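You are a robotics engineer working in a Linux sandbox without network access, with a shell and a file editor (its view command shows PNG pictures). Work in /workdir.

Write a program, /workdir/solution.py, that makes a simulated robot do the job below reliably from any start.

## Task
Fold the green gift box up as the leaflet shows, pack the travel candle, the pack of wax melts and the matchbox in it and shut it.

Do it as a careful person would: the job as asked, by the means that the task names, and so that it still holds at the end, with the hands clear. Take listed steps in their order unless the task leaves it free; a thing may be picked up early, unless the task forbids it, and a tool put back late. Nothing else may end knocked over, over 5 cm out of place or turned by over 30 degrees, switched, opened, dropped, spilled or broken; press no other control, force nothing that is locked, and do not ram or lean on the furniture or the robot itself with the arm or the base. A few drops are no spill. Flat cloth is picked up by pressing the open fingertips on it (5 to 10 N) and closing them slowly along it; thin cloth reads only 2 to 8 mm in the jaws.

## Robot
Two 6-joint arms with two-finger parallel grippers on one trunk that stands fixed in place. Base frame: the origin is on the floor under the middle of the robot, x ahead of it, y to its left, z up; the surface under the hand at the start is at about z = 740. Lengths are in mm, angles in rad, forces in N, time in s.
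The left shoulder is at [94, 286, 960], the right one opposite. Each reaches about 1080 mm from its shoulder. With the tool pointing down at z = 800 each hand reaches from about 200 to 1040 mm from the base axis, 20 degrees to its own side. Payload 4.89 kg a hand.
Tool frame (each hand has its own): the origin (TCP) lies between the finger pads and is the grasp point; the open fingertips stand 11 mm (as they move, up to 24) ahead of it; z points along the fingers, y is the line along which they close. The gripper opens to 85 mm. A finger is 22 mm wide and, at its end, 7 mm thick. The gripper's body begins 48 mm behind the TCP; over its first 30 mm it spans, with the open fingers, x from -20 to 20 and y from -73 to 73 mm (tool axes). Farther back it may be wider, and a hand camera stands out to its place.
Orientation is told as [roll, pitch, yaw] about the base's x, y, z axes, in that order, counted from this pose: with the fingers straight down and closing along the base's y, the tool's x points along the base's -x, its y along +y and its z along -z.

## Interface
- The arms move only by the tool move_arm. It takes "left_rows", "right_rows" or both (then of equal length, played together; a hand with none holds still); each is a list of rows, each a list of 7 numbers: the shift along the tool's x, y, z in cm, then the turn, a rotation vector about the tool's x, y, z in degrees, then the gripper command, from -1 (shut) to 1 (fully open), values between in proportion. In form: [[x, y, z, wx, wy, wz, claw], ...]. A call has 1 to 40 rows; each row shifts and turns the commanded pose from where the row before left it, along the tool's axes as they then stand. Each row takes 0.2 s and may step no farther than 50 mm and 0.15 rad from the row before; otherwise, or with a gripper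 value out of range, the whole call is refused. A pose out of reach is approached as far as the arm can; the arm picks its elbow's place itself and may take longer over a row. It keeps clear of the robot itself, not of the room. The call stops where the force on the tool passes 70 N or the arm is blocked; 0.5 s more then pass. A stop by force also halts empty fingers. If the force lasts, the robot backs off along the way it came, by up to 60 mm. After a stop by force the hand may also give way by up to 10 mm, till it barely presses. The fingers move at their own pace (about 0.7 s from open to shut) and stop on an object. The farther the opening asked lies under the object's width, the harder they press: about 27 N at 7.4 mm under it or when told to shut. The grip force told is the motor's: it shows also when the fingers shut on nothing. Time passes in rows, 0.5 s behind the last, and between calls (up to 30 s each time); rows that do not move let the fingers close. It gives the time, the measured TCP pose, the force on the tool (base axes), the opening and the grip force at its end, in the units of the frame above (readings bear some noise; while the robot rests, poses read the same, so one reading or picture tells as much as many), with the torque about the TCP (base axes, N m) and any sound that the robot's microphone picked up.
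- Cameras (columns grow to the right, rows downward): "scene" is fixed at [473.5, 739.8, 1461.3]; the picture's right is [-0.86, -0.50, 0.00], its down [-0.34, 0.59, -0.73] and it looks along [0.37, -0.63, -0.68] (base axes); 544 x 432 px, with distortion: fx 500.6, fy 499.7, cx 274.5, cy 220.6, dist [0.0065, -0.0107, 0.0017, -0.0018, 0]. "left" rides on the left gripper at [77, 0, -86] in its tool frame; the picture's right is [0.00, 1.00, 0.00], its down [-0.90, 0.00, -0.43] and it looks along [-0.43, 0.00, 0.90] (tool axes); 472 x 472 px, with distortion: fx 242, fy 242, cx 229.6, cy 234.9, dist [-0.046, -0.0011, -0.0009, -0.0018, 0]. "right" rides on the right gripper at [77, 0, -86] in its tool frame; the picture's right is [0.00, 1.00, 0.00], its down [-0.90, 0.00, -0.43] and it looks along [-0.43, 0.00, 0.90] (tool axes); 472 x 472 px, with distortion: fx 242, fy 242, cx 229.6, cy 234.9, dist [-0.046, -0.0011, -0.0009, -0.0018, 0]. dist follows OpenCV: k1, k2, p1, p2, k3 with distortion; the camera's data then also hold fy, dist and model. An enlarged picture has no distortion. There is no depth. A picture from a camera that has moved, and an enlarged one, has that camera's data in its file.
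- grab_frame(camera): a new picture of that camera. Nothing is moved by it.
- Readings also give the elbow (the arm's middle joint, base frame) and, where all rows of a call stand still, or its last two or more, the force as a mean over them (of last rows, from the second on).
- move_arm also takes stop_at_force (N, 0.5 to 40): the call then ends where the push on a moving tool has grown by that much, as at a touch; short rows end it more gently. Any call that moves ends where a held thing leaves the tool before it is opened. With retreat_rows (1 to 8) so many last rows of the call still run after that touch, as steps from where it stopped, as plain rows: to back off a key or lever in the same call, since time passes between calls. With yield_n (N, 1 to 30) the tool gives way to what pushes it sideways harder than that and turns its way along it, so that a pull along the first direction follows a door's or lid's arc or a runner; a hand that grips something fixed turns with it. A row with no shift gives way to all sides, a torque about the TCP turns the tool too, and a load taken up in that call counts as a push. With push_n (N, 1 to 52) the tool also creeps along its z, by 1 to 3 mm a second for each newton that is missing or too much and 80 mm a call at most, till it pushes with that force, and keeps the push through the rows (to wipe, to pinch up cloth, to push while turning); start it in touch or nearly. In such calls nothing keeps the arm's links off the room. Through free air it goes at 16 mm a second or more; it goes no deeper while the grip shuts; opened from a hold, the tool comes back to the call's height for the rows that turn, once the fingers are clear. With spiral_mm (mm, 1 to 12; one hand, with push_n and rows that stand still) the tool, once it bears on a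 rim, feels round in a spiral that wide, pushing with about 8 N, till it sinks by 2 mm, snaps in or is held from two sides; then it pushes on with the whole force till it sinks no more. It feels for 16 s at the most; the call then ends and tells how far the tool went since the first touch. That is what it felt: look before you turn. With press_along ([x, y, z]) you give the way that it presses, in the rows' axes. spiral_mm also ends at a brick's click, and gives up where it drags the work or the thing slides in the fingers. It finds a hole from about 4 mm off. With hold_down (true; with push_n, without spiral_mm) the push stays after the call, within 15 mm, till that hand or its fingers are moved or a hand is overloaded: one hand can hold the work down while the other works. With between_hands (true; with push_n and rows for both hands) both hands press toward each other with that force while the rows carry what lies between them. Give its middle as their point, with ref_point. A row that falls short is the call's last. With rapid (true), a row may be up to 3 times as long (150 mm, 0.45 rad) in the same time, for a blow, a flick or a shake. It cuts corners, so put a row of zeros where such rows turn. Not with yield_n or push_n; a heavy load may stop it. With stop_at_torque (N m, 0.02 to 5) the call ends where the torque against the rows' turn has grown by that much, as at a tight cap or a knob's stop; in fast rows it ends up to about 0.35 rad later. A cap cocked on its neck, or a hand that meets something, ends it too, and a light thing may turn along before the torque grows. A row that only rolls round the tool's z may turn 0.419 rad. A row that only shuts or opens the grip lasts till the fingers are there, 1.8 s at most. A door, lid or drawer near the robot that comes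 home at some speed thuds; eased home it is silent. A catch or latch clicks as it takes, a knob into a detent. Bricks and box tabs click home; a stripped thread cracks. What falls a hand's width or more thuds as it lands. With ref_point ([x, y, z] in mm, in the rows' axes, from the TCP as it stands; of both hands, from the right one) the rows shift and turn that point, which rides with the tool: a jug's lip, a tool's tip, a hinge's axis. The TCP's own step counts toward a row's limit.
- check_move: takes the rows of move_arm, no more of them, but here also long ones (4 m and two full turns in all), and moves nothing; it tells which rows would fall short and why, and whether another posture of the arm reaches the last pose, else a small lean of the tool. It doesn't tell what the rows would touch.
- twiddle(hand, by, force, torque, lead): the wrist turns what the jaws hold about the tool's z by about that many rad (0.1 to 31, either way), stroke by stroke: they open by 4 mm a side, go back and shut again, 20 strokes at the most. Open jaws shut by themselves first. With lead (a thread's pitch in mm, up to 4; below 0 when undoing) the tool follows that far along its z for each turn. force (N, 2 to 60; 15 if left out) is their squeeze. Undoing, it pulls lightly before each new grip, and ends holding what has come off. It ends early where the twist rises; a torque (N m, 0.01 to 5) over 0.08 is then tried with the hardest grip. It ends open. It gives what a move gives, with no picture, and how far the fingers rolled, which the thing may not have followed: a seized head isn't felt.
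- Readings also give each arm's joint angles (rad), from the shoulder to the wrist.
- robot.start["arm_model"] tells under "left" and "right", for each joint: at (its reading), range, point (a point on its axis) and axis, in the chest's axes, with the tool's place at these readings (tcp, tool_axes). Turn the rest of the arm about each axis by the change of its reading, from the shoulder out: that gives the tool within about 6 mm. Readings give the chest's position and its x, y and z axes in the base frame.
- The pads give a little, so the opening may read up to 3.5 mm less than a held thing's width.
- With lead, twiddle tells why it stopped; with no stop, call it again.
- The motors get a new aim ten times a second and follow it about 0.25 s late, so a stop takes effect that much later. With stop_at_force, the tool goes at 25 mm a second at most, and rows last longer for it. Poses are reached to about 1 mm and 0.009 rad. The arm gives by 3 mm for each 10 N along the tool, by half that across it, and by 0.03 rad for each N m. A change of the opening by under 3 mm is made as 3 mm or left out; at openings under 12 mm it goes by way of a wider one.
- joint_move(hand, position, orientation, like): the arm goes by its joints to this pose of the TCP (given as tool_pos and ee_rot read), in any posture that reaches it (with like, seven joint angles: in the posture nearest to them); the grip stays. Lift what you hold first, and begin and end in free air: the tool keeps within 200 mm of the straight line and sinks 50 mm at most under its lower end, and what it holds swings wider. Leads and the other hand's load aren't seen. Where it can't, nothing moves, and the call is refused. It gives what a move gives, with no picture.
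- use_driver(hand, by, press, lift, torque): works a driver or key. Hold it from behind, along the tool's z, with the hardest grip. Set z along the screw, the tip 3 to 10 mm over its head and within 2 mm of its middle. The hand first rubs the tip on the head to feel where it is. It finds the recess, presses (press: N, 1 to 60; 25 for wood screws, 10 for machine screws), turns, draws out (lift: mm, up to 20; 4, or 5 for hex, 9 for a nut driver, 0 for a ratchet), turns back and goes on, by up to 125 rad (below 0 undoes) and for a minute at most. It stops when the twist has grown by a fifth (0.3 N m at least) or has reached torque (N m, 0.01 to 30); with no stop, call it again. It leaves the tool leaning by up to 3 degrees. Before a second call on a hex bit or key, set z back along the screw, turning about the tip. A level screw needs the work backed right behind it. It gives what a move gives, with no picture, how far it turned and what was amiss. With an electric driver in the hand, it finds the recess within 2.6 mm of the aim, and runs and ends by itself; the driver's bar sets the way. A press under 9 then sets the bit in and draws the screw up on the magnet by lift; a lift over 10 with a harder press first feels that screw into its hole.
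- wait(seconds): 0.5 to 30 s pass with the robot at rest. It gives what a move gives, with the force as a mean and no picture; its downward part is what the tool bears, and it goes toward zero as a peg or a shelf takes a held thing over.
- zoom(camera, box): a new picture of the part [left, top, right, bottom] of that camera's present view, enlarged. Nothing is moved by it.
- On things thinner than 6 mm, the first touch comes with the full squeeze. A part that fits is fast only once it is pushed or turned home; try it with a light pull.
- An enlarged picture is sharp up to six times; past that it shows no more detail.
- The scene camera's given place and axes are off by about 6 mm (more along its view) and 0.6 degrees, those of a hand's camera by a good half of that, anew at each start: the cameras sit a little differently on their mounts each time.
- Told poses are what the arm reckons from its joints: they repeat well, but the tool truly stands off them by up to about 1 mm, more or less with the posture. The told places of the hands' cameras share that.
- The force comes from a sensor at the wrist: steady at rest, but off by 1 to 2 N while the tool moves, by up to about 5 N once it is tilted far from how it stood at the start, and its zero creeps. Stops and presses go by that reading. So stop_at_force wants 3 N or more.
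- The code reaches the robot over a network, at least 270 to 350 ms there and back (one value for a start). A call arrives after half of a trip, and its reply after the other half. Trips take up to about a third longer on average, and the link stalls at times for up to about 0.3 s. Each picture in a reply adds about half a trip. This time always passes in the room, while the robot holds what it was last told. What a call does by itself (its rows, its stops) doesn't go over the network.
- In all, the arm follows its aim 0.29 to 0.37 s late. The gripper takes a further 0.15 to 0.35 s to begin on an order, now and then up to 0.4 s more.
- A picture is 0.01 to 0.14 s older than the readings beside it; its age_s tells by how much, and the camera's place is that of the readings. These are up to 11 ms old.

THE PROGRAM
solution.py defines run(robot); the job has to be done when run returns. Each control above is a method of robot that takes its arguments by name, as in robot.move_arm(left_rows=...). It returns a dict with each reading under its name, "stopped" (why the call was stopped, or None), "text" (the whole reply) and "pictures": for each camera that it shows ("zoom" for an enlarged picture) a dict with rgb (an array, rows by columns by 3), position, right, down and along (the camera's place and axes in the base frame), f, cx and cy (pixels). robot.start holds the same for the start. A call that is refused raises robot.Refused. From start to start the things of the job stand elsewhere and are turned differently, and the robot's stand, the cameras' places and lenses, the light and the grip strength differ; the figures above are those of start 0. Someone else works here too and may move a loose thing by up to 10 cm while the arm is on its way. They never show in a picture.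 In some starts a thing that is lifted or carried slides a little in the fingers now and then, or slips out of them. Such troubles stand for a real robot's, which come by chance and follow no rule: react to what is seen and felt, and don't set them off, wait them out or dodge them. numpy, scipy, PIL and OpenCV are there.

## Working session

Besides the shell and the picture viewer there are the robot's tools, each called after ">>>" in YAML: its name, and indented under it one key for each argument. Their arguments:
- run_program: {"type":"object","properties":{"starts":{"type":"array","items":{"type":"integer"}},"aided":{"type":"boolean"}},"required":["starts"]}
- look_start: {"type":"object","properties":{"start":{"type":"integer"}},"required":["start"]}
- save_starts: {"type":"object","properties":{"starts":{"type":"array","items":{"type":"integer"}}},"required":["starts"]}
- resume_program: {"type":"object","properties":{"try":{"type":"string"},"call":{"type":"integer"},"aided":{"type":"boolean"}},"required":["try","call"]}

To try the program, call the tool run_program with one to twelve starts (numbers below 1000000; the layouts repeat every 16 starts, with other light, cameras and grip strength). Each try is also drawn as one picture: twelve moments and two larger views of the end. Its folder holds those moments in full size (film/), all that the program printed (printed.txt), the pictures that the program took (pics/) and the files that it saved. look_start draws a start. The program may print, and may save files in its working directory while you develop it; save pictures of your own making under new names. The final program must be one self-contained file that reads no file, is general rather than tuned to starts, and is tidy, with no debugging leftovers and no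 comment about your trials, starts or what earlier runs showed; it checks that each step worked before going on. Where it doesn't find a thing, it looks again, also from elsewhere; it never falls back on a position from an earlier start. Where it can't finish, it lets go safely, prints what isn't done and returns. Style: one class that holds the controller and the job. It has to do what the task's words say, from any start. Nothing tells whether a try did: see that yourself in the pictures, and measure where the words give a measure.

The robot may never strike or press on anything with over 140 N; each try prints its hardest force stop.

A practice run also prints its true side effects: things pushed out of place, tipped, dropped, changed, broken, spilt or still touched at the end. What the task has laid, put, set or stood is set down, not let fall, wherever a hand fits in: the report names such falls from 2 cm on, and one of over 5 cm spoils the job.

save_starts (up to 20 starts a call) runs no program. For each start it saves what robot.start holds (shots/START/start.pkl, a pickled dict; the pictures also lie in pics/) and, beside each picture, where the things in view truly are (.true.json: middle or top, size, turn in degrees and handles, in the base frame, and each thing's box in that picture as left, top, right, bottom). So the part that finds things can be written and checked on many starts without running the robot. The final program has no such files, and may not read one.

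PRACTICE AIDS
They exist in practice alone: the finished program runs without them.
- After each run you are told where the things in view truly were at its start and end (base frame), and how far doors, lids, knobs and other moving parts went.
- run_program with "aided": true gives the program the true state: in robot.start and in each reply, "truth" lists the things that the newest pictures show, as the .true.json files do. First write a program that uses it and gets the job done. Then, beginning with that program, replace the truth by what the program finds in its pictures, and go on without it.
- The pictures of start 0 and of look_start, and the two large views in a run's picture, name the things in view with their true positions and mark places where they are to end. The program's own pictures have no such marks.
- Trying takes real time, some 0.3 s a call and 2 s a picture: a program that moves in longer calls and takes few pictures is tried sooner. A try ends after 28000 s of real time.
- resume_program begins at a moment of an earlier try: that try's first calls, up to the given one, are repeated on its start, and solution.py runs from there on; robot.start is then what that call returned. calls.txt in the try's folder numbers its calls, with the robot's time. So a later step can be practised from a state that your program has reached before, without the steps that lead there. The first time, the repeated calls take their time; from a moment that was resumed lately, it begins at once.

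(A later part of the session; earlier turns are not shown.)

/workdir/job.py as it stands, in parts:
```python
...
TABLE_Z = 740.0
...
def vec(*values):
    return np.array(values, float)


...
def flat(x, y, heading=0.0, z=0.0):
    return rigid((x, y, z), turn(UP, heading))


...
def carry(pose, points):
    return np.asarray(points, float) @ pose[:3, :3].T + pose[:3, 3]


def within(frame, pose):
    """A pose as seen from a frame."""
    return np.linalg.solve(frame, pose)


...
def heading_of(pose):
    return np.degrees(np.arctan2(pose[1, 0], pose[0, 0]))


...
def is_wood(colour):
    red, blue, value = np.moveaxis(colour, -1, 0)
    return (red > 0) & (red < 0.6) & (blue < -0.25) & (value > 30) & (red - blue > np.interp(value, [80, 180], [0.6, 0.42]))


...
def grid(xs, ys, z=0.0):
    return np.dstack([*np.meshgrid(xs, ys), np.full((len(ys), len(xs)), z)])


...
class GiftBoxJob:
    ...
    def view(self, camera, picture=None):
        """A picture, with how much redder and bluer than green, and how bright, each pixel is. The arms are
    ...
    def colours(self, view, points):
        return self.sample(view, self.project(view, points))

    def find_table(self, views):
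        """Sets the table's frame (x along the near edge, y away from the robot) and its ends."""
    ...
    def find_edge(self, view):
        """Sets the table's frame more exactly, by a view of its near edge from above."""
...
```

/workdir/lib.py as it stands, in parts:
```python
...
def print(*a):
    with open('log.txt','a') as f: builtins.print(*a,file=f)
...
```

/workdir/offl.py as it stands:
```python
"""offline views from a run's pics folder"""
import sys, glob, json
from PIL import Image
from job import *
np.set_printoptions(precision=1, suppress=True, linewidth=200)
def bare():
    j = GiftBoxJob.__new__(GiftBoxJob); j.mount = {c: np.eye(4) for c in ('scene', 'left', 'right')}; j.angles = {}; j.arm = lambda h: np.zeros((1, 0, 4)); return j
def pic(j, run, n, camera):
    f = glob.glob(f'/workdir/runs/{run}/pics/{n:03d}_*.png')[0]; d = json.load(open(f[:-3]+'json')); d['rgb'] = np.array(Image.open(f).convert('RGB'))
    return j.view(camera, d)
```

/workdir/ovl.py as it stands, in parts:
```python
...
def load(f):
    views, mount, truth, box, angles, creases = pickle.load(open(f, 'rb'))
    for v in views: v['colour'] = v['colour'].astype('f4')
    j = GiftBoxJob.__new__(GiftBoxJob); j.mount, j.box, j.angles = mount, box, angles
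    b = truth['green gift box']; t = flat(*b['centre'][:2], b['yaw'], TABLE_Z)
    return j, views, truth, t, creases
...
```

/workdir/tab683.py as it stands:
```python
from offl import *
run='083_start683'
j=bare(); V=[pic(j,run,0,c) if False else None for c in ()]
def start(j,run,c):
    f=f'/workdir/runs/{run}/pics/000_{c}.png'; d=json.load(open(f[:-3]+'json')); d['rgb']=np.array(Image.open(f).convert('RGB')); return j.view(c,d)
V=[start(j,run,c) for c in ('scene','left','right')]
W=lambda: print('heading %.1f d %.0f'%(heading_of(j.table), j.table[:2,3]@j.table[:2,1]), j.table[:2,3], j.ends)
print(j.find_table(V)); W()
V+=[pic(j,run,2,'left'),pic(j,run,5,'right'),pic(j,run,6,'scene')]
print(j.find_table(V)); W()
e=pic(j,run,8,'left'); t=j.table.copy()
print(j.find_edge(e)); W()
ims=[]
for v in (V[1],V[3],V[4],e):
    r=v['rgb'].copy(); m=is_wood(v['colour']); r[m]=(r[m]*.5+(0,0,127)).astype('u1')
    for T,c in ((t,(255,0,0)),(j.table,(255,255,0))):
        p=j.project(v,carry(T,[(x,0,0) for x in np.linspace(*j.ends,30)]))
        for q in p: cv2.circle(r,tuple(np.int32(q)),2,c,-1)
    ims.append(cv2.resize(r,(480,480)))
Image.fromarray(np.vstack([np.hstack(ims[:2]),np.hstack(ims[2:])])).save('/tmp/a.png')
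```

View /tmp/a.png

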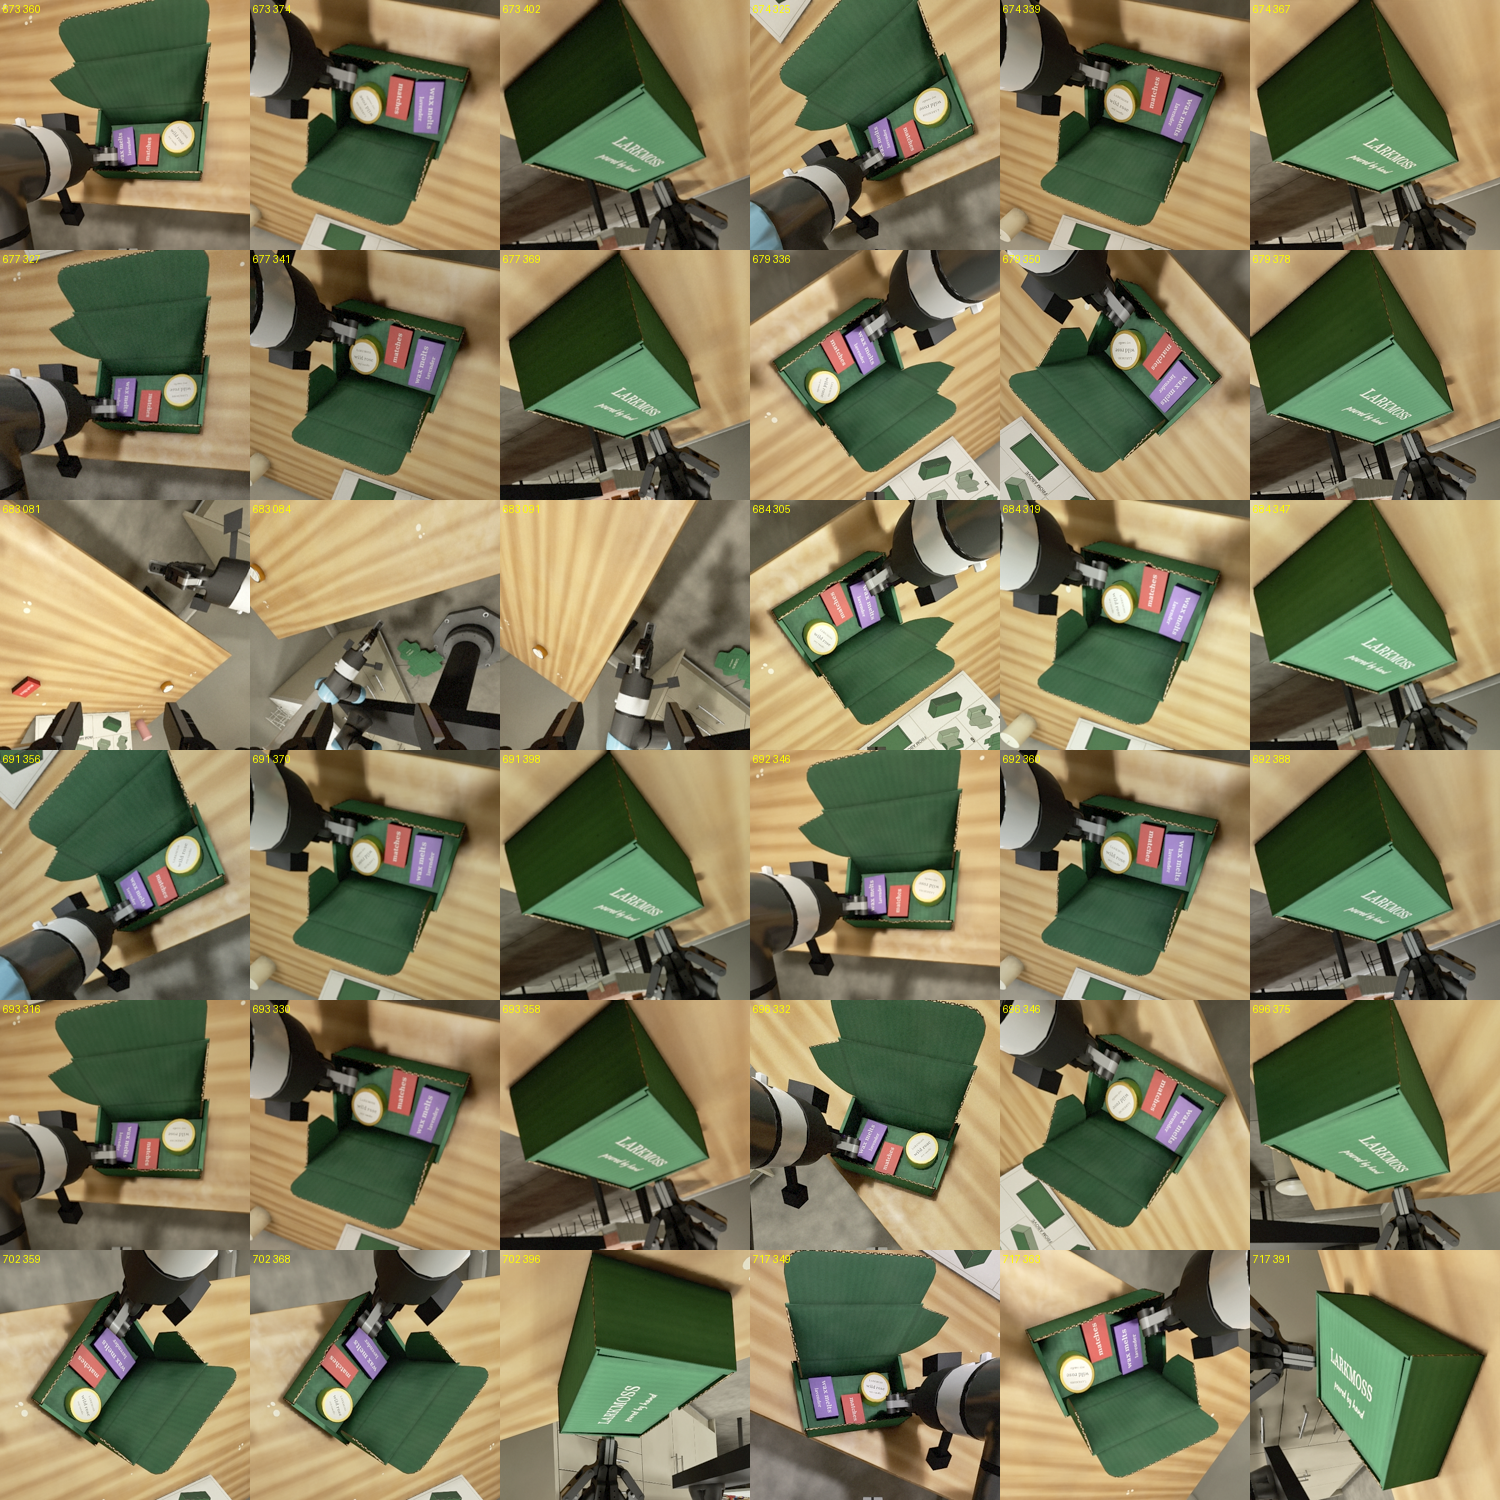

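```bash
cd /workdir; sed -n 1,100p parts/d_see.py; grep -n "def survey" -A62 parts/f_things.py; grep -n "is_wood" parts/*.py
```

```text
    # ------------------------------------------------------------------ seeing

    def view(self, camera, picture=None):
        """A picture, with how much redder and bluer than green, and how bright, each pixel is. The arms are
        blacked out."""
        picture = picture or self.robot.grab_frame(camera=camera)["pictures"][camera]
        light = np.log(cv2.GaussianBlur(picture["rgb"].astype(np.float32), (0, 0), 0.7) + 8)
        colour = np.dstack([light[..., 0] - light[..., 1], light[..., 2] - light[..., 1], np.exp(light.max(2))])
        view = dict(picture, camera=camera, colour=colour, told=camera_pose(picture))
        around = np.array([(cos(a) * cos(b), sin(a) * cos(b), sin(b)) for a in range(0, 360, 45) for b in (-60, 0, 60)])
        for hand in HANDS:
            for ball in self.arm(hand)[0, :FIRST_HAND_BALL if hand == camera else FIRST_FINGER_BALL]:
                shell = ball[:3] + around * (ball[3] * 1.15 + 4)
                if carry(np.linalg.inv(view["told"]), shell)[:, 2].min() > 15:
                    cv2.fillConvexPoly(colour, cv2.convexHull(np.int32(self.project(view, shell))), (0, 0, 0))
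        return view

    def close_up(self, camera, target, radius):
        """An enlarged view of what lies within `radius` of the target."""
        picture = self.first_pictures[camera]
        told = camera_pose(picture) if camera == "scene" else self.pose(camera) @ self.on_hand[camera]
        middle = self.project(dict(picture, camera=camera, told=told), target)
        half, size = picture["f"] * radius / np.linalg.norm(target - told[:3, 3]), vec(*picture["rgb"].shape[1::-1])
        half = np.minimum(half, size / 2)
        middle = np.clip(middle, half, size - half)
        box = [int(edge) for edge in np.r_[middle - half, middle + half]]
        return self.view(camera, self.robot.zoom(camera=camera, box=box)["pictures"]["zoom"])

    def look(self, hand, target, radius, way, distance, camera=(0, 0, 0)):
        """A close-up of the target from about `distance` away in the direction `way`, if it can be with the camera on
        the hand's side `camera`; None if the hand gets nowhere near."""
        ways = np.array([unit(way)] + [(cos(a) * cos(up), sin(a) * cos(up), sin(up))
                                       for up in (25, 38, 51, 64, 77) for a in range(0, 360, 20 + 20 * (up > 70))])
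        poses, costs = [], []
        for towards, share in itertools.product(ways[ways @ ways[0] > 0.4], (1, 0.8, 1.3)):
            aimed = tool((0, 0, 0), -towards, X + 0.1 * Y)[:3, :3]
            for roll in range(0, 360, 30):
                axes = aimed @ turn(UP, roll)
                poses.append(rigid(target + towards * distance * share - axes @ HAND_CAMERA, axes))
                costs.append(5 * np.linalg.norm(towards - ways[0]) + 4 * abs(share - 1) - 3 * axes[:, 0] @ camera)
        joints = solve_arm(hand, poses)
        costs = np.where(joints[:, 2] > 0.4, costs + abs(joints - self.joints(hand)) @ LEVERS / 700, np.inf)
        near, beside, tries = self.loose_points(), self.arm(OTHER[hand]), 0
        for k in np.argsort(costs)[:min(400, np.isfinite(costs).sum())]:
            arm = place_arm(hand, joints[k], self.jaw[hand])[1]
            sight = as_balls(np.linspace(carry(poses[k], HAND_CAMERA), target, 8)[:-2], 20)
            hindered = OTHER[hand] in self.busy and min(room_between(arm, beside) - 25, room_between(beside, sight)) < 0
            if self.room(arm, near) > 30 and not hindered and tries < 4:
                try:
                    self.travel(hand, poses[k])
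                except RuntimeError:
                    tries += 1
                    continue
                self.make_way(OTHER[hand], sight + (0, 0, 0, 40))
                return self.close_up(hand, target, radius)
        return None

    def eye(self, view):
        return view["told"] @ self.mount[view["camera"]]

    def project(self, view, points):
        local = carry(np.linalg.inv(self.eye(view)), points)
        x, y = (local[..., k] / np.maximum(local[..., 2], 1e-3) for k in (0, 1))
        x, y = np.clip(x, -1.6, 1.6), np.clip(y, -1.6, 1.6)
        k1, k2, p1, p2, k3 = view.get("dist", np.zeros(5))
        r2 = x * x + y * y
        gain = 1 + r2 * (k1 + r2 * (k2 + r2 * k3))
        x, y = x * gain + 2 * p1 * x * y + p2 * (r2 + 2 * x * x), y * gain + p1 * (r2 + 2 * y * y) + 2 * p2 * x * y
        return np.stack([view["cx"] + view["f"] * x, view["cy"] + view.get("fy", view["f"]) * y], axis=-1)

    @staticmethod
    def sample(view, pixels):
        return cv2.remap(view["colour"], pixels.astype(np.float32), None, cv2.INTER_LINEAR)

    def colours(self, view, points):
        return self.sample(view, self.project(view, points))

    def find_table(self, views):
        """Sets the table's frame (x along the near edge, y away from the robot) and its ends."""
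        points = grid(np.arange(0, 1500, 5.0), np.arange(-1300, 1300, 5.0), TABLE_Z)
        seen = [self.colours(view, points) for view in views]
        wood = np.any([cv2.morphologyEx(np.uint8(is_wood(c)), cv2.MORPH_OPEN, disc(3)) for c in seen], axis=0)
        card = np.any([is_card(c) for c in seen], axis=0)
        count, labels, stats, _ = cv2.connectedComponentsWithStats(
            cv2.morphologyEx(np.uint8(wood | card), cv2.MORPH_CLOSE, disc(4)))
        if count < 2 or stats[1:, cv2.CC_STAT_AREA].max() < 4000:
            return False
        top = (labels == 1 + stats[1:, cv2.CC_STAT_AREA].argmax()) & (cv2.morphologyEx(np.uint8(wood), cv2.MORPH_CLOSE, disc(4)) > 0)
        floor = np.any([c[..., 2] > 30 for c in seen], axis=0) & ~card & ~top
        rim = points[top & (cv2.erode(np.uint8(top), disc(1)) == 0) & (cv2.dilate(np.uint8(floor), disc(1)) > 0)]
        best = 0
        for heading in np.arange(-160, -20, 0.5):
            axes = turn(UP, heading)
            depth, (low, high) = rim @ axes[:, 1], np.percentile(points[top][::7] @ axes, (1, 99), axis=0)
            for offset in np.arange(low[1] - 30, low[1] + 30, 3):
                on_edge = abs(depth - offset) < 6
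                # The near edge is one of the long sides.
                if on_edge.sum() > best and (high - low).argmax() == 0:
                    best, edge = on_edge.sum(), rim[on_edge, :2]
2:    def survey(self):
3-        """Finds the table, the blank, the things and whatever else stands about, and plans the work."""
4-        views = [self.view(camera, picture) for camera, picture in self.first_pictures.items()]
5-        self.find_table(views)
6-        for count, view in enumerate(self.roam()):
7-            views.append(view)
8-            if count == 0:
9-                continue
10-            views.append(self.view("scene"))
11-            if self.find_table(views):
12-                self.box = self.find_blank(views)
13-                if self.spot_things(THINGS, views) and self.box is not None:
14-                    break
15-        else:
16-            raise RuntimeError("the table, the blank or one of the things is not to be seen")
17-        self.find_clutter(views)
18-        x = within(self.table, self.box)[0, 3]
19-        for shift in (0, 200, -200):
20-            target = carry(self.table, (x + shift, 30, 0))
21-            view = self.look(self.nearest_hand(target), target, 400, UP, 370, -self.table[:3, 1])
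22-            if view and self.find_edge(view):
23-                self.box = self.fit_box([view, views[-1]], self.box, {}, (), ())[0]
24-                return self.plan()
25-        raise RuntimeError("the table's edge is not to be seen")
26-
27-    def nearest_hand(self, point):
28-        return min(set(HANDS) - self.busy, key=lambda hand: np.linalg.norm(ARM_BASE * (1, -SIDE[hand], 1) - point))
29-
30-    def drag_stops(self):
31-        """Where the blank is dragged to, one place after the other. It makes a large turn well away from the edge."""
32-        middle = flat(0, BALANCE_Y)
33-        lying = within(self.table, self.box @ middle)
34-        if abs(heading_of(lying)) < 25:
35-            return [self.places["edge"]]
36-        xs = np.linspace(lying[0, 3], within(self.table, self.places["edge"])[0, 3], 3)
37-        spots = [(x, y) for y in (175, 150, 125) for x in xs]
38-        spot = max(spots, key=lambda spot: min(265, self.clutter.query(spot)[0]))
39-        turning = [self.table @ flat(*spot, heading) @ np.linalg.inv(middle) for heading in (heading_of(lying), 0)]
40-        return turning + [self.places["edge"]]
41-
42-    def needed_ground(self):
43-        """Points of the table that the card or an arm will pass low over while the box is folded."""
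44-        middle, card = flat(0, BALANCE_Y), card_points({})[::2] - (0, BALANCE_Y, 0)
45-        stops = [self.box, *self.drag_stops(), *(self.places[stage] for stage in STAGES[1:-2])]
46-        points = [carry(blend(a @ middle, b @ middle, share), card)
47-                  for a, b in zip(stops, stops[1:]) for share in np.linspace(0, 1, 12)]
48-        points += [carry(blend(stops[-1], self.places["packing"], share), FACES["floor"] * 1.3) for share in (0.3, 0.7, 1)]
49-        points += [carry(self.places["first wall"] @ motion, FACES[self.holder + " inner"])
50-                   for motion in (flat(0, 0, -SIDE[self.holder] * self.swing * share) for share in (0.3, 0.7, 1))]
51-        for stage, scenes in zip(STAGES, (edge_stage(self.holder), tipping_stage(self.holder), ear_stage(self.holder),
52-                                          first_wall_stage(self.holder, self.swing), second_wall_stage(OTHER[self.holder]))):
53-            for hand, path in (item for scene in scenes for item in scene.items()):
54-                balls = swept(hand, self.places[stage] @ poses_of(path))
55-                points.append(balls[balls[:, 2] - balls[:, 3] < TABLE_Z + 35, :3])
56-        return cKDTree(np.vstack(points)[:, :2])
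57-
58-    # ------------------------------------------------------------------ handling the things
59-
60-    def clear_ground(self):
61-        """Moves the things that lie in the way of the folding, or that the open box would put out of reach."""
62-        self.spot_things(THINGS, [self.view("scene")])
63-        ground, box = self.needed_ground(), self.places["packing"]
64-        for name in THINGS:
parts/a_head.py:315:def is_wood(colour):
parts/d_see.py:83:        wood = np.any([cv2.morphologyEx(np.uint8(is_wood(c)), cv2.MORPH_OPEN, disc(3)) for c in seen], axis=0)
parts/d_see.py:112:        wood = np.float32(is_wood(colour))
parts/d_see.py:128:        free = [is_wood(c) for c in seen] + [np.linalg.norm(points - pose[:3, 3], axis=2) < 65 for pose in self.things.values()]
parts/d_see.py:138:        votes = np.float32(np.where(np.any([is_wood(c) for c in seen], axis=0), -1,
```

```bash
cd /workdir; sed -i 's/^j=bare(); V=.*/j=bare(); j.table, j.ends = flat(300,0,-90,TABLE_Z), vec(-700,700)/' tab683.py; python3 tab683.py; ls runs/083_start683/pics | head -30; head -14 runs/083_start683/calls.txt | cut -c1-200; ls runs/083_start683
```

```text
False
heading -90.0 d 300 [300.   0.] [-700.  700.]
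True
heading -80.5 d 501 [503.2  25.9] [-677.7  682.5]
True
heading -68.6 d 497 [522.2  29.1] [-677.7  682.5]
000_left.json
000_left.png
000_right.json
000_right.png
000_scene.json
000_scene.png
002_zoom.json
002_zoom.png
005_zoom.json
005_zoom.png
006_scene.json
006_scene.png
008_zoom.json
008_zoom.png
010_scene.json
010_scene.png
012_zoom.json
012_zoom.png
022_zoom.json
022_zoom.png
046_zoom.json
046_zoom.png
047_zoom.json
047_zoom.png
055_zoom.json
055_zoom.png
060_zoom.json
060_zoom.png
062_zoom.json
062_zoom.png
1 2.5 s move_arm
2 2.8 s zoom
3 6.4 s move_arm
4 6.7 s zoom
5 7.3 s grab_frame
6 12.1 s move_arm
7 12.4 s zoom
8 43.0 s grab_frame
9 47.4 s move_arm
10 47.8 s zoom
11 49.8 s move_arm
12 52.0 s move_arm
13 54.1 s move_arm
14 55.9 s move_arm
calls.txt
film
film.png
pics
printed.txt
solution.py
```

View /tmp/a.png

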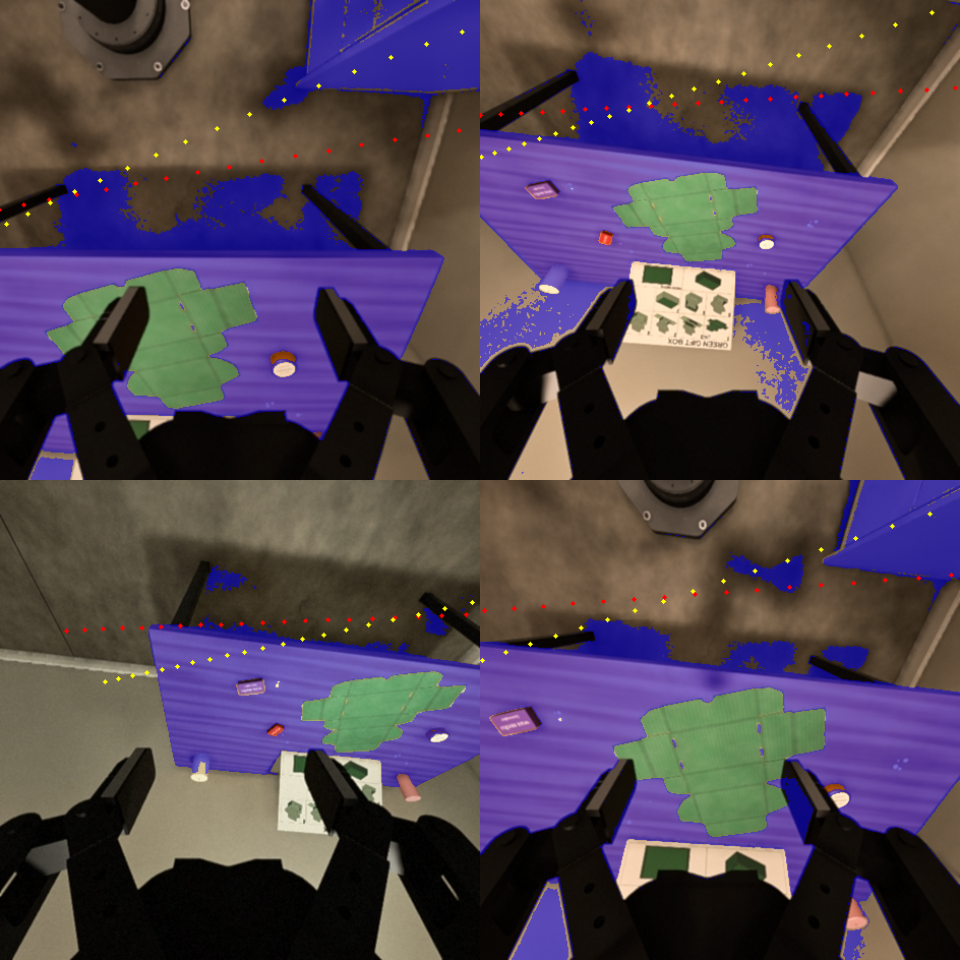

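```bash
cd /workdir; ls shots | head -80 | tr '\n' ' '; echo; ls shots | wc -l; python3 -c "
import json
d=json.load(open('shots/0/pics/000_scene.true.json')); print(json.dumps(d)[:1500])"; ls runs | wc -l; ls runs | sed 's/_start.*//' | uniq -c | tr '\n' ' '; nproc; free -g
```

```text
0 1 10 1029 11 12 13 14 15 16 17 19 2 2002 24 29 3 30 3006 4 408 41 5 50011 6 7 777777 8 9 
29
{"time_s": 0.0, "things": [{"name": "green gift box", "centre": [723.0, 197.0, 741.0], "size": [181.0, 107.0, 2.0], "yaw": -80.0, "tilt": 0, "foot_top_z": [740.0, 742.0], "box": [262, 246, 349, 334]}, {"name": "travel candle", "centre": [932.0, 410.0, 753.0], "size": [56.0, 56.0, 26.0], "yaw": -36.0, "tilt": 0, "foot_top_z": [740.0, 766.0], "box": [124, 300, 160, 335]}, {"name": "green gift box inside", "top": [727.0, 198.0, 742.0], "size": [142.0, 81.0], "yaw": -80.0}, {"name": "pack of wax melts", "centre": [807.0, -87.0, 749.0], "size": [72.0, 40.0, 18.0], "yaw": -152.0, "tilt": 0, "foot_top_z": [740.0, 758.0], "box": [317, 177, 350, 195]}, {"name": "matchbox", "centre": [899.0, -40.0, 748.0], "size": [56.0, 36.0, 17.0], "yaw": -161.0, "tilt": 0, "foot_top_z": [740.0, 757.0], "box": [274, 174, 301, 193]}, {"name": "green gift box left front ear", "centre": [624.0, 293.0, 741.0], "handles": [[624.0, 312.0, 741.0]], "moves": "turns", "axis": [0.99, 0.17, 0.0], "pivot": [625.0, 270.0, 741.0], "now": -0.0, "shut_open": [90.0, 0.0], "box": [315, 334, 355, 366]}, {"name": "green gift box left inner wall", "centre": [692.0, 379.0, 741.0], "handles": [[688.0, 401.0, 741.0]], "moves": "turns", "axis": [0.99, 0.17, 0.0], "pivot": [697.0, 350.0, 741.0], "now": 0.0, "shut_open": [90.0, 0.0], "box": [237, 346, 309, 398]}, {"name": "green gift box left wall top", "centre": [697.0, 348.0, 741.0], "moves":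 "turns", "axis": [0.99, 0.17, 0.0], "pivot": [698.0, 346.0, 741.0], "now": 0.0, "sh
269
2
               total        used        free      shared  buff/cache   available
Mem:               3           0           3           0           0           3
Swap:              0           0           0
```

```bash
cd /workdir; cat parts/z_run.py; sed -n 1,40p parts/c_move.py; tail -25 parts/a_head.py; grep -n "def take_blank" -A50 parts/g_fold.py
```

```text
    # ------------------------------------------------------------------ the job

    def steps(self):
        return [("find the blank and the things", self.survey), ("take up the blank", self.take_blank),
                ("raise the front and back walls", self.raise_walls), ("fold the ears in", self.fold_ears),
                ("raise the side walls and roll the inner walls in", self.fold_side_walls), ("lock the side walls", self.lock_walls),
                ("pack the things", self.pack_things), ("fold the lid's wings", self.fold_wings),
                ("fold the tuck flap", self.fold_tuck), ("shut the lid", self.shut_lid)]

    def stand_clear(self):
        """Sets down what is still carried, lets go of the box and lifts the hands away."""
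        for hand in HANDS:
            try:
                if self.load[hand]:
                    self.go(hand, shifted(self.aim[hand], (TABLE_Z - self.aim[hand][2, 3]) * UP), step=4, stop_at_force=4)
                    self.let_go(hand, min(85, self.jaw[hand] + 12))
                elif hand in self.busy or self.aim[hand][2, 3] < TABLE_Z + 100:
                    self.withdraw(hand, 50, 15, max(self.jaw[hand], 26))
                if self.box is not None:
                    self.make_way(hand, as_balls(carry(self.box, card_points(self.angles))[::4], 100))
            except (RuntimeError, self.robot.Refused) as trouble:
                print(f"The {hand} hand is not clear: {trouble}.")

    def run(self):
        steps = self.steps()
        try:
            while steps:
                steps[0][1]()
                steps.pop(0)
            print("The box is folded, packed and shut.")
        except (RuntimeError, self.robot.Refused) as trouble:
            print(f"Stopped, as {trouble}. Not done: {'; '.join(what for what, _ in steps)}.")
        self.stand_clear()


def run(robot):
    GiftBoxJob(robot).run()


class GiftBoxJob:
    """A step that fails for good raises RuntimeError."""

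    def __init__(self, robot):
        self.robot = robot
        self.now = robot.start
        self.aim = {hand: self.pose(hand) for hand in HANDS}
        self.jaw = {hand: min(85.0, self.now[hand + "_opening"]) for hand in HANDS}
        self.busy, self.yielding = set(), set()
        self.load = dict.fromkeys(HANDS)
        self.clicks = 0
        self.mount = {camera: np.eye(4) for camera in ("scene", *HANDS)}
        self.calibrated = False
        self.first_pictures = robot.start["pictures"]
        self.on_hand = {hand: within(self.pose(hand), camera_pose(self.first_pictures[hand])) for hand in HANDS}
        # Until the table is seen, all that lies ahead at its height counts as solid.
        self.table, self.ends, self.clutter = flat(300, 0, -90, TABLE_Z), vec(-700, 700), None
        self.box, self.angles = None, {}
        self.things, self.packed, self.snags = {}, [], 0
        self.places, self.holder, self.closer, self.swing = {}, None, None, None

    # ------------------------------------------------------------------ moving

    def pose(self, hand):
        axes = Rotation.from_euler("xyz", self.now[hand + "_ee_rot"]).as_matrix() @ TOOL_DOWN
        return rigid(self.now[hand + "_tool_pos"], axes)

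    def joints(self, hand):
        return np.delete(self.now[hand + "_joint angles"], 2)

    def arm(self, hand):
        return place_arm(hand, self.joints(hand), self.jaw[hand])[1]

    def go(self, hand, *path, step=30.0, twist=0.12, **options):
        """Moves through poses or (pose, opening) pairs; None stands still for a row.
        Returns False if a touch or the loss of the load ended the move."""
        goals, pose, opening = [], self.aim[hand], self.jaw[hand]
        for entry in path:
    return (colour[..., 0] < -0.17) & (colour[..., 1] < -0.08)


def is_wood(colour):
    red, blue, value = np.moveaxis(colour, -1, 0)
    return (red > 0) & (red < 0.6) & (blue < -0.25) & (value > 30) & (red - blue > np.interp(value, [80, 180], [0.6, 0.42]))


def is_thing(name, colour, shade):
    """The melts are purple, the matchbox is red, and the candle tin has a white label on top. In the shade all is
    darker and warmer."""
    red, blue, value = np.moveaxis(colour, -1, 0)
    if name == MELTS:
        return (red > 0.08) & (blue > 0.18 - shade) & (value > 40 - 50 * shade)
    if name == MATCHBOX:
        return (red > 0.58 + shade / 2) & (blue > -0.5 - shade) & (red + blue > 0.3) & (value > 50 - 80 * shade)
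    return (red > -0.09) & (red < 0.17 + shade) & (blue > -0.27 - shade) & (blue < 0.11) & (value > 105 - 250 * shade)


def grid(xs, ys, z=0.0):
    return np.dstack([*np.meshgrid(xs, ys), np.full((len(ys), len(xs)), z)])


def disc(radius):
    return cv2.getStructuringElement(cv2.MORPH_ELLIPSE, (2 * round(radius) + 1,) * 2)
82:    def take_blank(self):
83-        """Slides the blank till its front wall overhangs the table's edge, and takes hold of that wall."""
84-        holder, helper = self.holder, OTHER[self.holder]
85-        for _ in range(4):
86-            self.clear_ground()
87-            *turning, edge = self.drag_stops()
88-            for stop in turning:
89-                self.drag(stop, (35, 35, 15))
90-            self.drag(edge, (20, 7, 3.5))
91-            if not self.calibrated:
92-                # The flat blank, seen from several sides, shows how the cameras truly sit on their mounts.
93-                self.locate_box(*((hand, way, camera) for hand in HANDS for way, camera in (
94-                    ((0.4 * SIDE[hand], 0, 1), X), ((0.8 * SIDE[hand], -0.6, 1), -Y), ((0, -0.2, 1), -X))),
95-                    creases=("front",))
96-                self.calibrated = True
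97-            self.pin(helper, table_pin(helper, "floor"), 12)
98-            self.locate_box((holder, (0.6 * SIDE[holder], -0.5, 1)), creases=("front",))
99-            error = within(edge, self.box)
100-            held = abs(error[1, 3]) < 12 and abs(error[0, 3]) < 35 and self.grip_card(holder, front_grip(holder, 30), 70, 45)
101-            self.withdraw(helper, 0, 30)
102-            if held:
103-                self.go(holder, *moved(self.box, [front_grip(holder, 40), shifted(front_grip(holder, 50), UP)]))
104-                self.angles["front"] = 50
105-                return
106-        raise RuntimeError("the front wall cannot be gripped")
107-
108-    def slide_to(self, hand, stage, then=(), shapes=None):
109-        """The hand that holds the box takes it to the place of a stage. The other arm first clears the way for this,
110-        for the hand's poses `then`, and for the card, whose points are `shapes`."""
111-        place, shapes = self.places[stage], card_points(self.angles) if shapes is None else shapes
112-        grip = within(self.box, self.aim[hand])
113-        for least in (0, 30, 60):
114-            # A straight way may pass too close to the shoulder, so it bulges away from the robot where it must.
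115-            ways = [np.array([shifted(blend(self.box, place, share), bulge * sin(180 * share) * self.table[:3, 1])
116-                              for share in np.linspace(0, 1, 9)]) for bulge in range(least, 91, 15)]
117-            stops = max(ways, key=lambda way: min(10, self.ease(np.eye(4), [{hand: way[1:-1] @ grip}])))
118-            card = np.vstack([carry(stop, shapes[::4]) for stop in stops[::2]])
119-            self.make_way(OTHER[hand], np.vstack([swept(hand, [*stops @ grip, *moved(place, then)]), as_balls(card, 15)]))
120-            self.go(hand, *stops[1:] @ grip, step=12, twist=0.06)
121-            pose = self.aim[hand] @ np.linalg.inv(grip)
122-            self.note_box(flat(*pose[:2, 3], heading_of(pose), TABLE_Z))
123-            if gap(self.box, place) < 15 and abs(heading_of(within(place, self.box))) < 4:
124-                return
125-        raise RuntimeError("the box cannot be slid to its place")
126-
127-    def raise_walls(self):
128-        """Folds the back and the front wall far beyond upright, so that they spring back to about upright."""
129-        holder, helper = self.holder, OTHER[self.holder]
130-        self.slide_to(holder, "tipping", tipping_path(holder))
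131-        self.locate_box((helper, (0.6 * SIDE[helper], 0.2, 1)))
132-        self.pin(helper, table_pin(helper, "tuck"), 20)
```

```bash
cd /workdir; cat > tabdata.py <<'EOF'
"""survey pictures of earlier runs"""
import os, re, pickle
from offl import *
def load(j, f, camera):
    d = json.load(open(f[:-3]+'json')); d['rgb'] = np.array(Image.open(f).convert('RGB')); return j.view(camera, d)
def fresh():
    j = bare(); j.table, j.ends = flat(300, 0, -90, TABLE_Z), vec(-700, 700); return j
def runs():
    seen = {}
    for r in sorted(os.listdir('runs')):
        if int(r[:3]) >= 48 and os.path.exists(f'runs/{r}/pics/000_scene.png'):
            fs = sorted(glob.glob(f'runs/{r}/pics/*.png'))
            kinds = [os.path.basename(f)[4:-4] for f in fs[3:9]]
            if kinds[:4] == ['zoom', 'zoom', 'scene', 'zoom'] and int(os.path.basename(fs[6])[:3]) < 16:
                seen[int(r.split('start')[1])] = r
    return seen
def survey_views(j, r):
    fs = sorted(glob.glob(f'runs/{r}/pics/*.png'))
    V = [load(j, f, c) for f, c in zip(fs, ('left', 'right', 'scene', 'left', 'right', 'scene', 'left'))]
    return V[:3], V[3:6], V[6]
if __name__ == '__main__':
    out = {}
    for s, r in runs().items():
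        j = fresh(); A, B, e = survey_views(j, r)
        row = []
        for f in (lambda: j.find_table(A), lambda: j.find_table(A + B), lambda: j.find_edge(e)):
            ok = f(); row.append((ok, j.table.copy(), j.ends.copy()))
        out[s] = row
    pickle.dump(out, open(sys.argv[1], 'wb'))
EOF
time python3 tabdata.py /tmp/tab_old.pkl
cat > tabstat.py <<'EOF'
import pickle,sys
from offl import *
old=pickle.load(open('/tmp/tab_old.pkl','rb')); new=pickle.load(open(sys.argv[1],'rb'))
ref={}
def centre(row): return carry(row[1],(row[2].mean(),0,0))
for L in range(16):
    rows=[r[2] for s,r in old.items() if s%16==L]
    h=np.median([heading_of(r[1]) for r in rows]); c=np.median([centre(r) for r in rows],0)
    ref[L]=flat(*c[:2],h,TABLE_Z)
pickle.dump(ref,open('/tmp/tab_ref.pkl','wb'))
E=[]
for s,r in sorted(new.items(),key=lambda x:x[0]%16):
    line=[];bad=False;e=[]
    for k,(ok,T,ends) in enumerate(r):
        w=within(ref[s%16],T); p=carry(w,[(ends[0],0,0),(ends[1],0,0)]); y0=np.interp(0,p[:,0],p[:,1]); h=heading_of(w)
        line.append('%s h%5.1f y%5.0f [%4.0f %4.0f]'%('ok' if ok else '--',h,y0,p[0,0],p[1,0]))
        e+=[h,y0,p[0,0]+600,p[1,0]-600] if ok else [np.nan]*4
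        if k==0: bad|= ok and (abs(h)>4 or abs(y0)>30)
        if k==1: bad|= (not ok) or abs(h)>1.5 or abs(y0)>15 or abs(abs(p[:,0])-600).max()>45
        if k==2: bad|= (not ok) or abs(h)>.8 or abs(y0)>6
    E.append(e)
    if bad or len(sys.argv)>2: print(s%16,s,' | '.join(line))
E=np.array(E); print(len(E),'found',np.isfinite(E).sum(0)[::4]); np.set_printoptions(precision=2); print('med',np.nanmedian(E,0)); print('p95',np.nanpercentile(abs(E),95,axis=0)); print('max',np.nanmax(abs(E),0))
EOF
python3 tabstat.py /tmp/tab_old.pkl
```

```text
0 672 ok h -0.0 y  -24 [-599  591] | ok h -0.0 y  -24 [-599  591] | ok h -0.3 y    1 [-599  591]
1 641 ok h -1.6 y  -17 [-599  603] | ok h -1.4 y  -16 [-607  606] | ok h  0.0 y   -0 [-607  607]
2 130 ok h -0.0 y   -8 [-600  600] | ok h -0.0 y   -8 [-600  605] | ok h  0.1 y   -6 [-600  605]
2 306 ok h -0.0 y  -18 [-610  605] | ok h -0.0 y  -18 [-610  605] | ok h -0.4 y   -5 [-610  605]
3 307 ok h  0.6 y   -6 [-589  595] | ok h  0.7 y   -6 [-593  600] | ok h -0.2 y   -7 [-593  600]
3 515 ok h  0.0 y  -11 [-601  594] | ok h  0.0 y  -11 [-601  594] | ok h -0.3 y   -7 [-601  594]
3 627 ok h  0.0 y  -16 [-666  599] | ok h  0.0 y  -16 [-666  599] | ok h -0.1 y   -4 [-666  599]
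4 404 ok h -0.3 y   -4 [-597  591] | ok h -0.3 y   -4 [-602  592] | ok h -0.2 y    7 [-602  592]
4 628 ok h  0.1 y   -6 [-605  610] | ok h  0.1 y   -6 [-610  610] | ok h  0.1 y   -7 [-610  610]
5 213 ok h  1.0 y  -12 [-600  601] | ok h  0.8 y  -12 [-603  604] | ok h  0.5 y   -8 [-603  604]
5 309 ok h -0.0 y   -8 [-600  595] | ok h -0.0 y   -8 [-600  620] | ok h  0.2 y    7 [-600  620]
5 677 ok h -0.1 y    1 [-586  595] | ok h -0.3 y   -2 [-597  597] | ok h -0.0 y    8 [-597  597]
6 662 ok h  0.8 y  -10 [-594  602] | ok h  0.8 y  -10 [-605  604] | ok h -0.0 y   -7 [-605  604]
7 407 ok h -0.4 y    4 [-584  597] | ok h -0.4 y    4 [-593  607] | ok h -0.4 y    8 [-593  607]
7 647 ok h -0.5 y   -1 [-684  599] | ok h -0.5 y   -0 [-685  600] | ok h  0.4 y    0 [-685  600]
8 520 ok h  1.1 y   -4 [-548  626] | ok h  1.2 y   -4 [-581  626] | ok h -0.0 y    7 [-582  626]
8 616 ok h  1.0 y   -4 [-607  603] | ok h -2.7 y  -14 [-631  585] | ok h -0.1 y   -1 [-632  586]
9 505 ok h -0.7 y   -6 [-609  600] | ok h -0.7 y   -6 [-614  599] | ok h  0.2 y    6 [-614  599]
10 202 ok h -0.1 y  -10 [-618  612] | ok h -0.4 y  -11 [-629  715] | ok h -0.6 y   -5 [-629  715]
10 410 ok h -1.5 y   -2 [-604  584] | ok h -1.5 y   -4 [-608  586] | ok h  0.0 y    5 [-608  586]
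10 618 ok h -1.0 y   -3 [-610  609] | ok h -1.0 y   -3 [-609  609] | ok h -0.7 y    6 [-609  609]
11 619 ok h -0.2 y   -9 [-601  594] | ok h -0.2 y   -9 [-601  599] | ok h  0.2 y   -6 [-601  599]
11 683 -- h -0.2 y -289 [-552  848] | ok h  9.3 y -106 [-546  796] | ok h 21.2 y -114 [-512  756]
12 220 ok h  0.7 y  -12 [-571  597] | ok h  0.7 y  -12 [-584  602] | ok h  0.2 y   -8 [-584  602]
12 300 ok h -0.9 y    1 [-598  586] | ok h -0.6 y    0 [-603  588] | ok h -0.3 y    6 [-603  588]
13 141 ok h  1.5 y   -1 [-597  600] | ok h -0.8 y  -22 [-606  584] | ok h -0.3 y   -3 [-605  584]
13 221 ok h -0.2 y  -24 [-605  583] | ok h -0.2 y  -25 [-604  591] | ok h  0.2 y   -1 [-604  591]
13 301 ok h -1.1 y  -21 [-628  461] | ok h  2.0 y   -9 [-605  604] | ok h -0.0 y    5 [-606  604]
13 509 ok h  1.5 y   -7 [-601  583] | ok h  1.6 y   -8 [-602  597] | ok h  0.1 y   -3 [-602  598]
13 525 ok h  0.3 y  -17 [-600  602] | ok h  0.4 y  -18 [-601  605] | ok h  0.0 y    0 [-601  605]
13 541 ok h  2.3 y   -6 [-593  588] | ok h  2.3 y   -6 [-596  607] | ok h  0.2 y    1 [-597  607]
13 653 ok h  6.1 y  -37 [-582  514] | ok h  6.2 y  -35 [-588  647] | ok h  0.2 y   -6 [-594  647]
13 669 ok h  2.8 y  -10 [-585  647] | ok h  2.8 y  -10 [-584  646] | ok h -0.1 y    1 [-585  646]
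13 701 ok h  0.1 y  -18 [-609  521] | ok h  0.1 y  -18 [-609  588] | ok h -0.2 y   -3 [-609  588]
14 430 ok h  0.8 y  -19 [-591  570] | ok h  0.8 y  -19 [-598  599] | ok h -0.2 y    2 [-598  599]
14 510 ok h -0.9 y  -21 [-596  589] | ok h -0.9 y  -21 [-608  589] | ok h -0.4 y   -1 [-607  589]
14 622 ok h -0.8 y  -16 [-605  584] | ok h -0.8 y  -16 [-605  585] | ok h -0.3 y   -2 [-605  585]
14 638 ok h -0.7 y  -17 [-607  570] | ok h -0.6 y  -18 [-609  650] | ok h -0.0 y    2 [-609  650]
14 654 ok h  0.1 y  -18 [-602  599] | ok h -0.2 y  -17 [-605  597] | ok h  0.0 y   -4 [-605  597]
14 702 ok h  0.1 y  -11 [-602  584] | ok h  0.1 y  -11 [-609  601] | ok h  0.3 y    7 [-609  601]
15 143 ok h  0.5 y  -11 [-593  617] | ok h  0.5 y  -11 [-594  618] | ok h  0.0 y   -7 [-594  618]
167 found [165 167 167]
med [-0.02 -6.72  1.9  -2.95 -0.01 -7.05 -1.34  0.27 -0.   -0.   -1.34  0.32]
p95 [ 1.25 17.71 27.85 30.69  1.38 18.09 28.64 28.6   0.45  6.99 28.65 28.61]
max [  6.13  36.84  84.35 139.37   9.3  106.37  85.4  196.13  21.17 113.53  87.5  155.9 ]
real	1m50.740s
user	1m43.248s
sys	0m2.361s
```

```bash
cd /workdir; cat > tabcol.py <<'EOF'
from tabdata import *
ref=pickle.load(open('/tmp/tab_ref.pkl','rb')); D=[]
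for s,r in runs().items():
    j=fresh(); A,B,e=survey_views(j,r); T=ref[s%16]
    for k,v in enumerate(A+B+[e]):
        top=j.colours(v,carry(T,grid(np.arange(-560,560,6.),np.arange(25,380,6.)))).reshape(-1,3)
        fl=j.colours(v,carry(T,grid(np.arange(-700,700,6.),np.arange(-200,-35,6.)))).reshape(-1,3)
        top=top[is_wood(top)]; fl=fl[fl[:,2]>25]
        c=v['colour'].reshape(-1,3)[::7]; c=c[is_wood(c)&(c[:,2]>130)]
        D.append((s,k,top.astype('f2'),fl.astype('f2'),np.median(c,0) if len(c)>200 else np.full(3,np.nan)))
pickle.dump(D,open('/tmp/col.pkl','wb'))
EOF
python3 tabcol.py; cat > tabcol2.py <<'EOF'
import pickle,numpy as np,matplotlib; matplotlib.use('Agg'); import matplotlib.pyplot as P
D=pickle.load(open('/tmp/col.pkl','rb'))
f,a=P.subplots(2,3,figsize=(16,10))
for row,rel in enumerate((0,1)):
  for col,which in enumerate((2,3)):
    H=0
    for d in D:
        c=d[which].astype(float); m=d[4]
        if len(c)==0 or np.isnan(m[0]): continue
        H=H+np.histogram2d(c[:,0]-c[:,1]-rel*(m[0]-m[1]-.8),c[:,2],bins=(100,64),range=((-.2,1.8),(0,270)))[0]
    a[row,col].imshow(np.log1p(H),origin='lower',extent=(0,270,-.2,1.8),aspect='auto'); a[row,col].set_title(('wood','floor')[col]+(' rel' if rel else '')); a[row,col].grid(alpha=.3)
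M=np.array([d[4] for d in D]); a[0,2].scatter(M[:,2],M[:,0]-M[:,1],c=[d[1] for d in D],s=5)
for d in D:
    if d[0]==683 and d[1]==3:
        for w,k in ((2,'r'),(3,'b')): c=d[w].astype(float); a[1,2].scatter(c[:,2],c[:,0]-c[:,1],s=1,c=k)
P.tight_layout(); P.savefig('/tmp/a.png',dpi=80)
EOF
python3 tabcol2.py
```

```text
Traceback (most recent call last):
  File "/workdir/tabcol2.py", line 1, in <module>
    import pickle,numpy as np,matplotlib; matplotlib.use('Agg'); import matplotlib.pyplot as P
    ^^^^^^^^^^^^^^^^^^^^^^^^^^^^^^^^^^^^
ModuleNotFoundError: No module named 'matplotlib'
```

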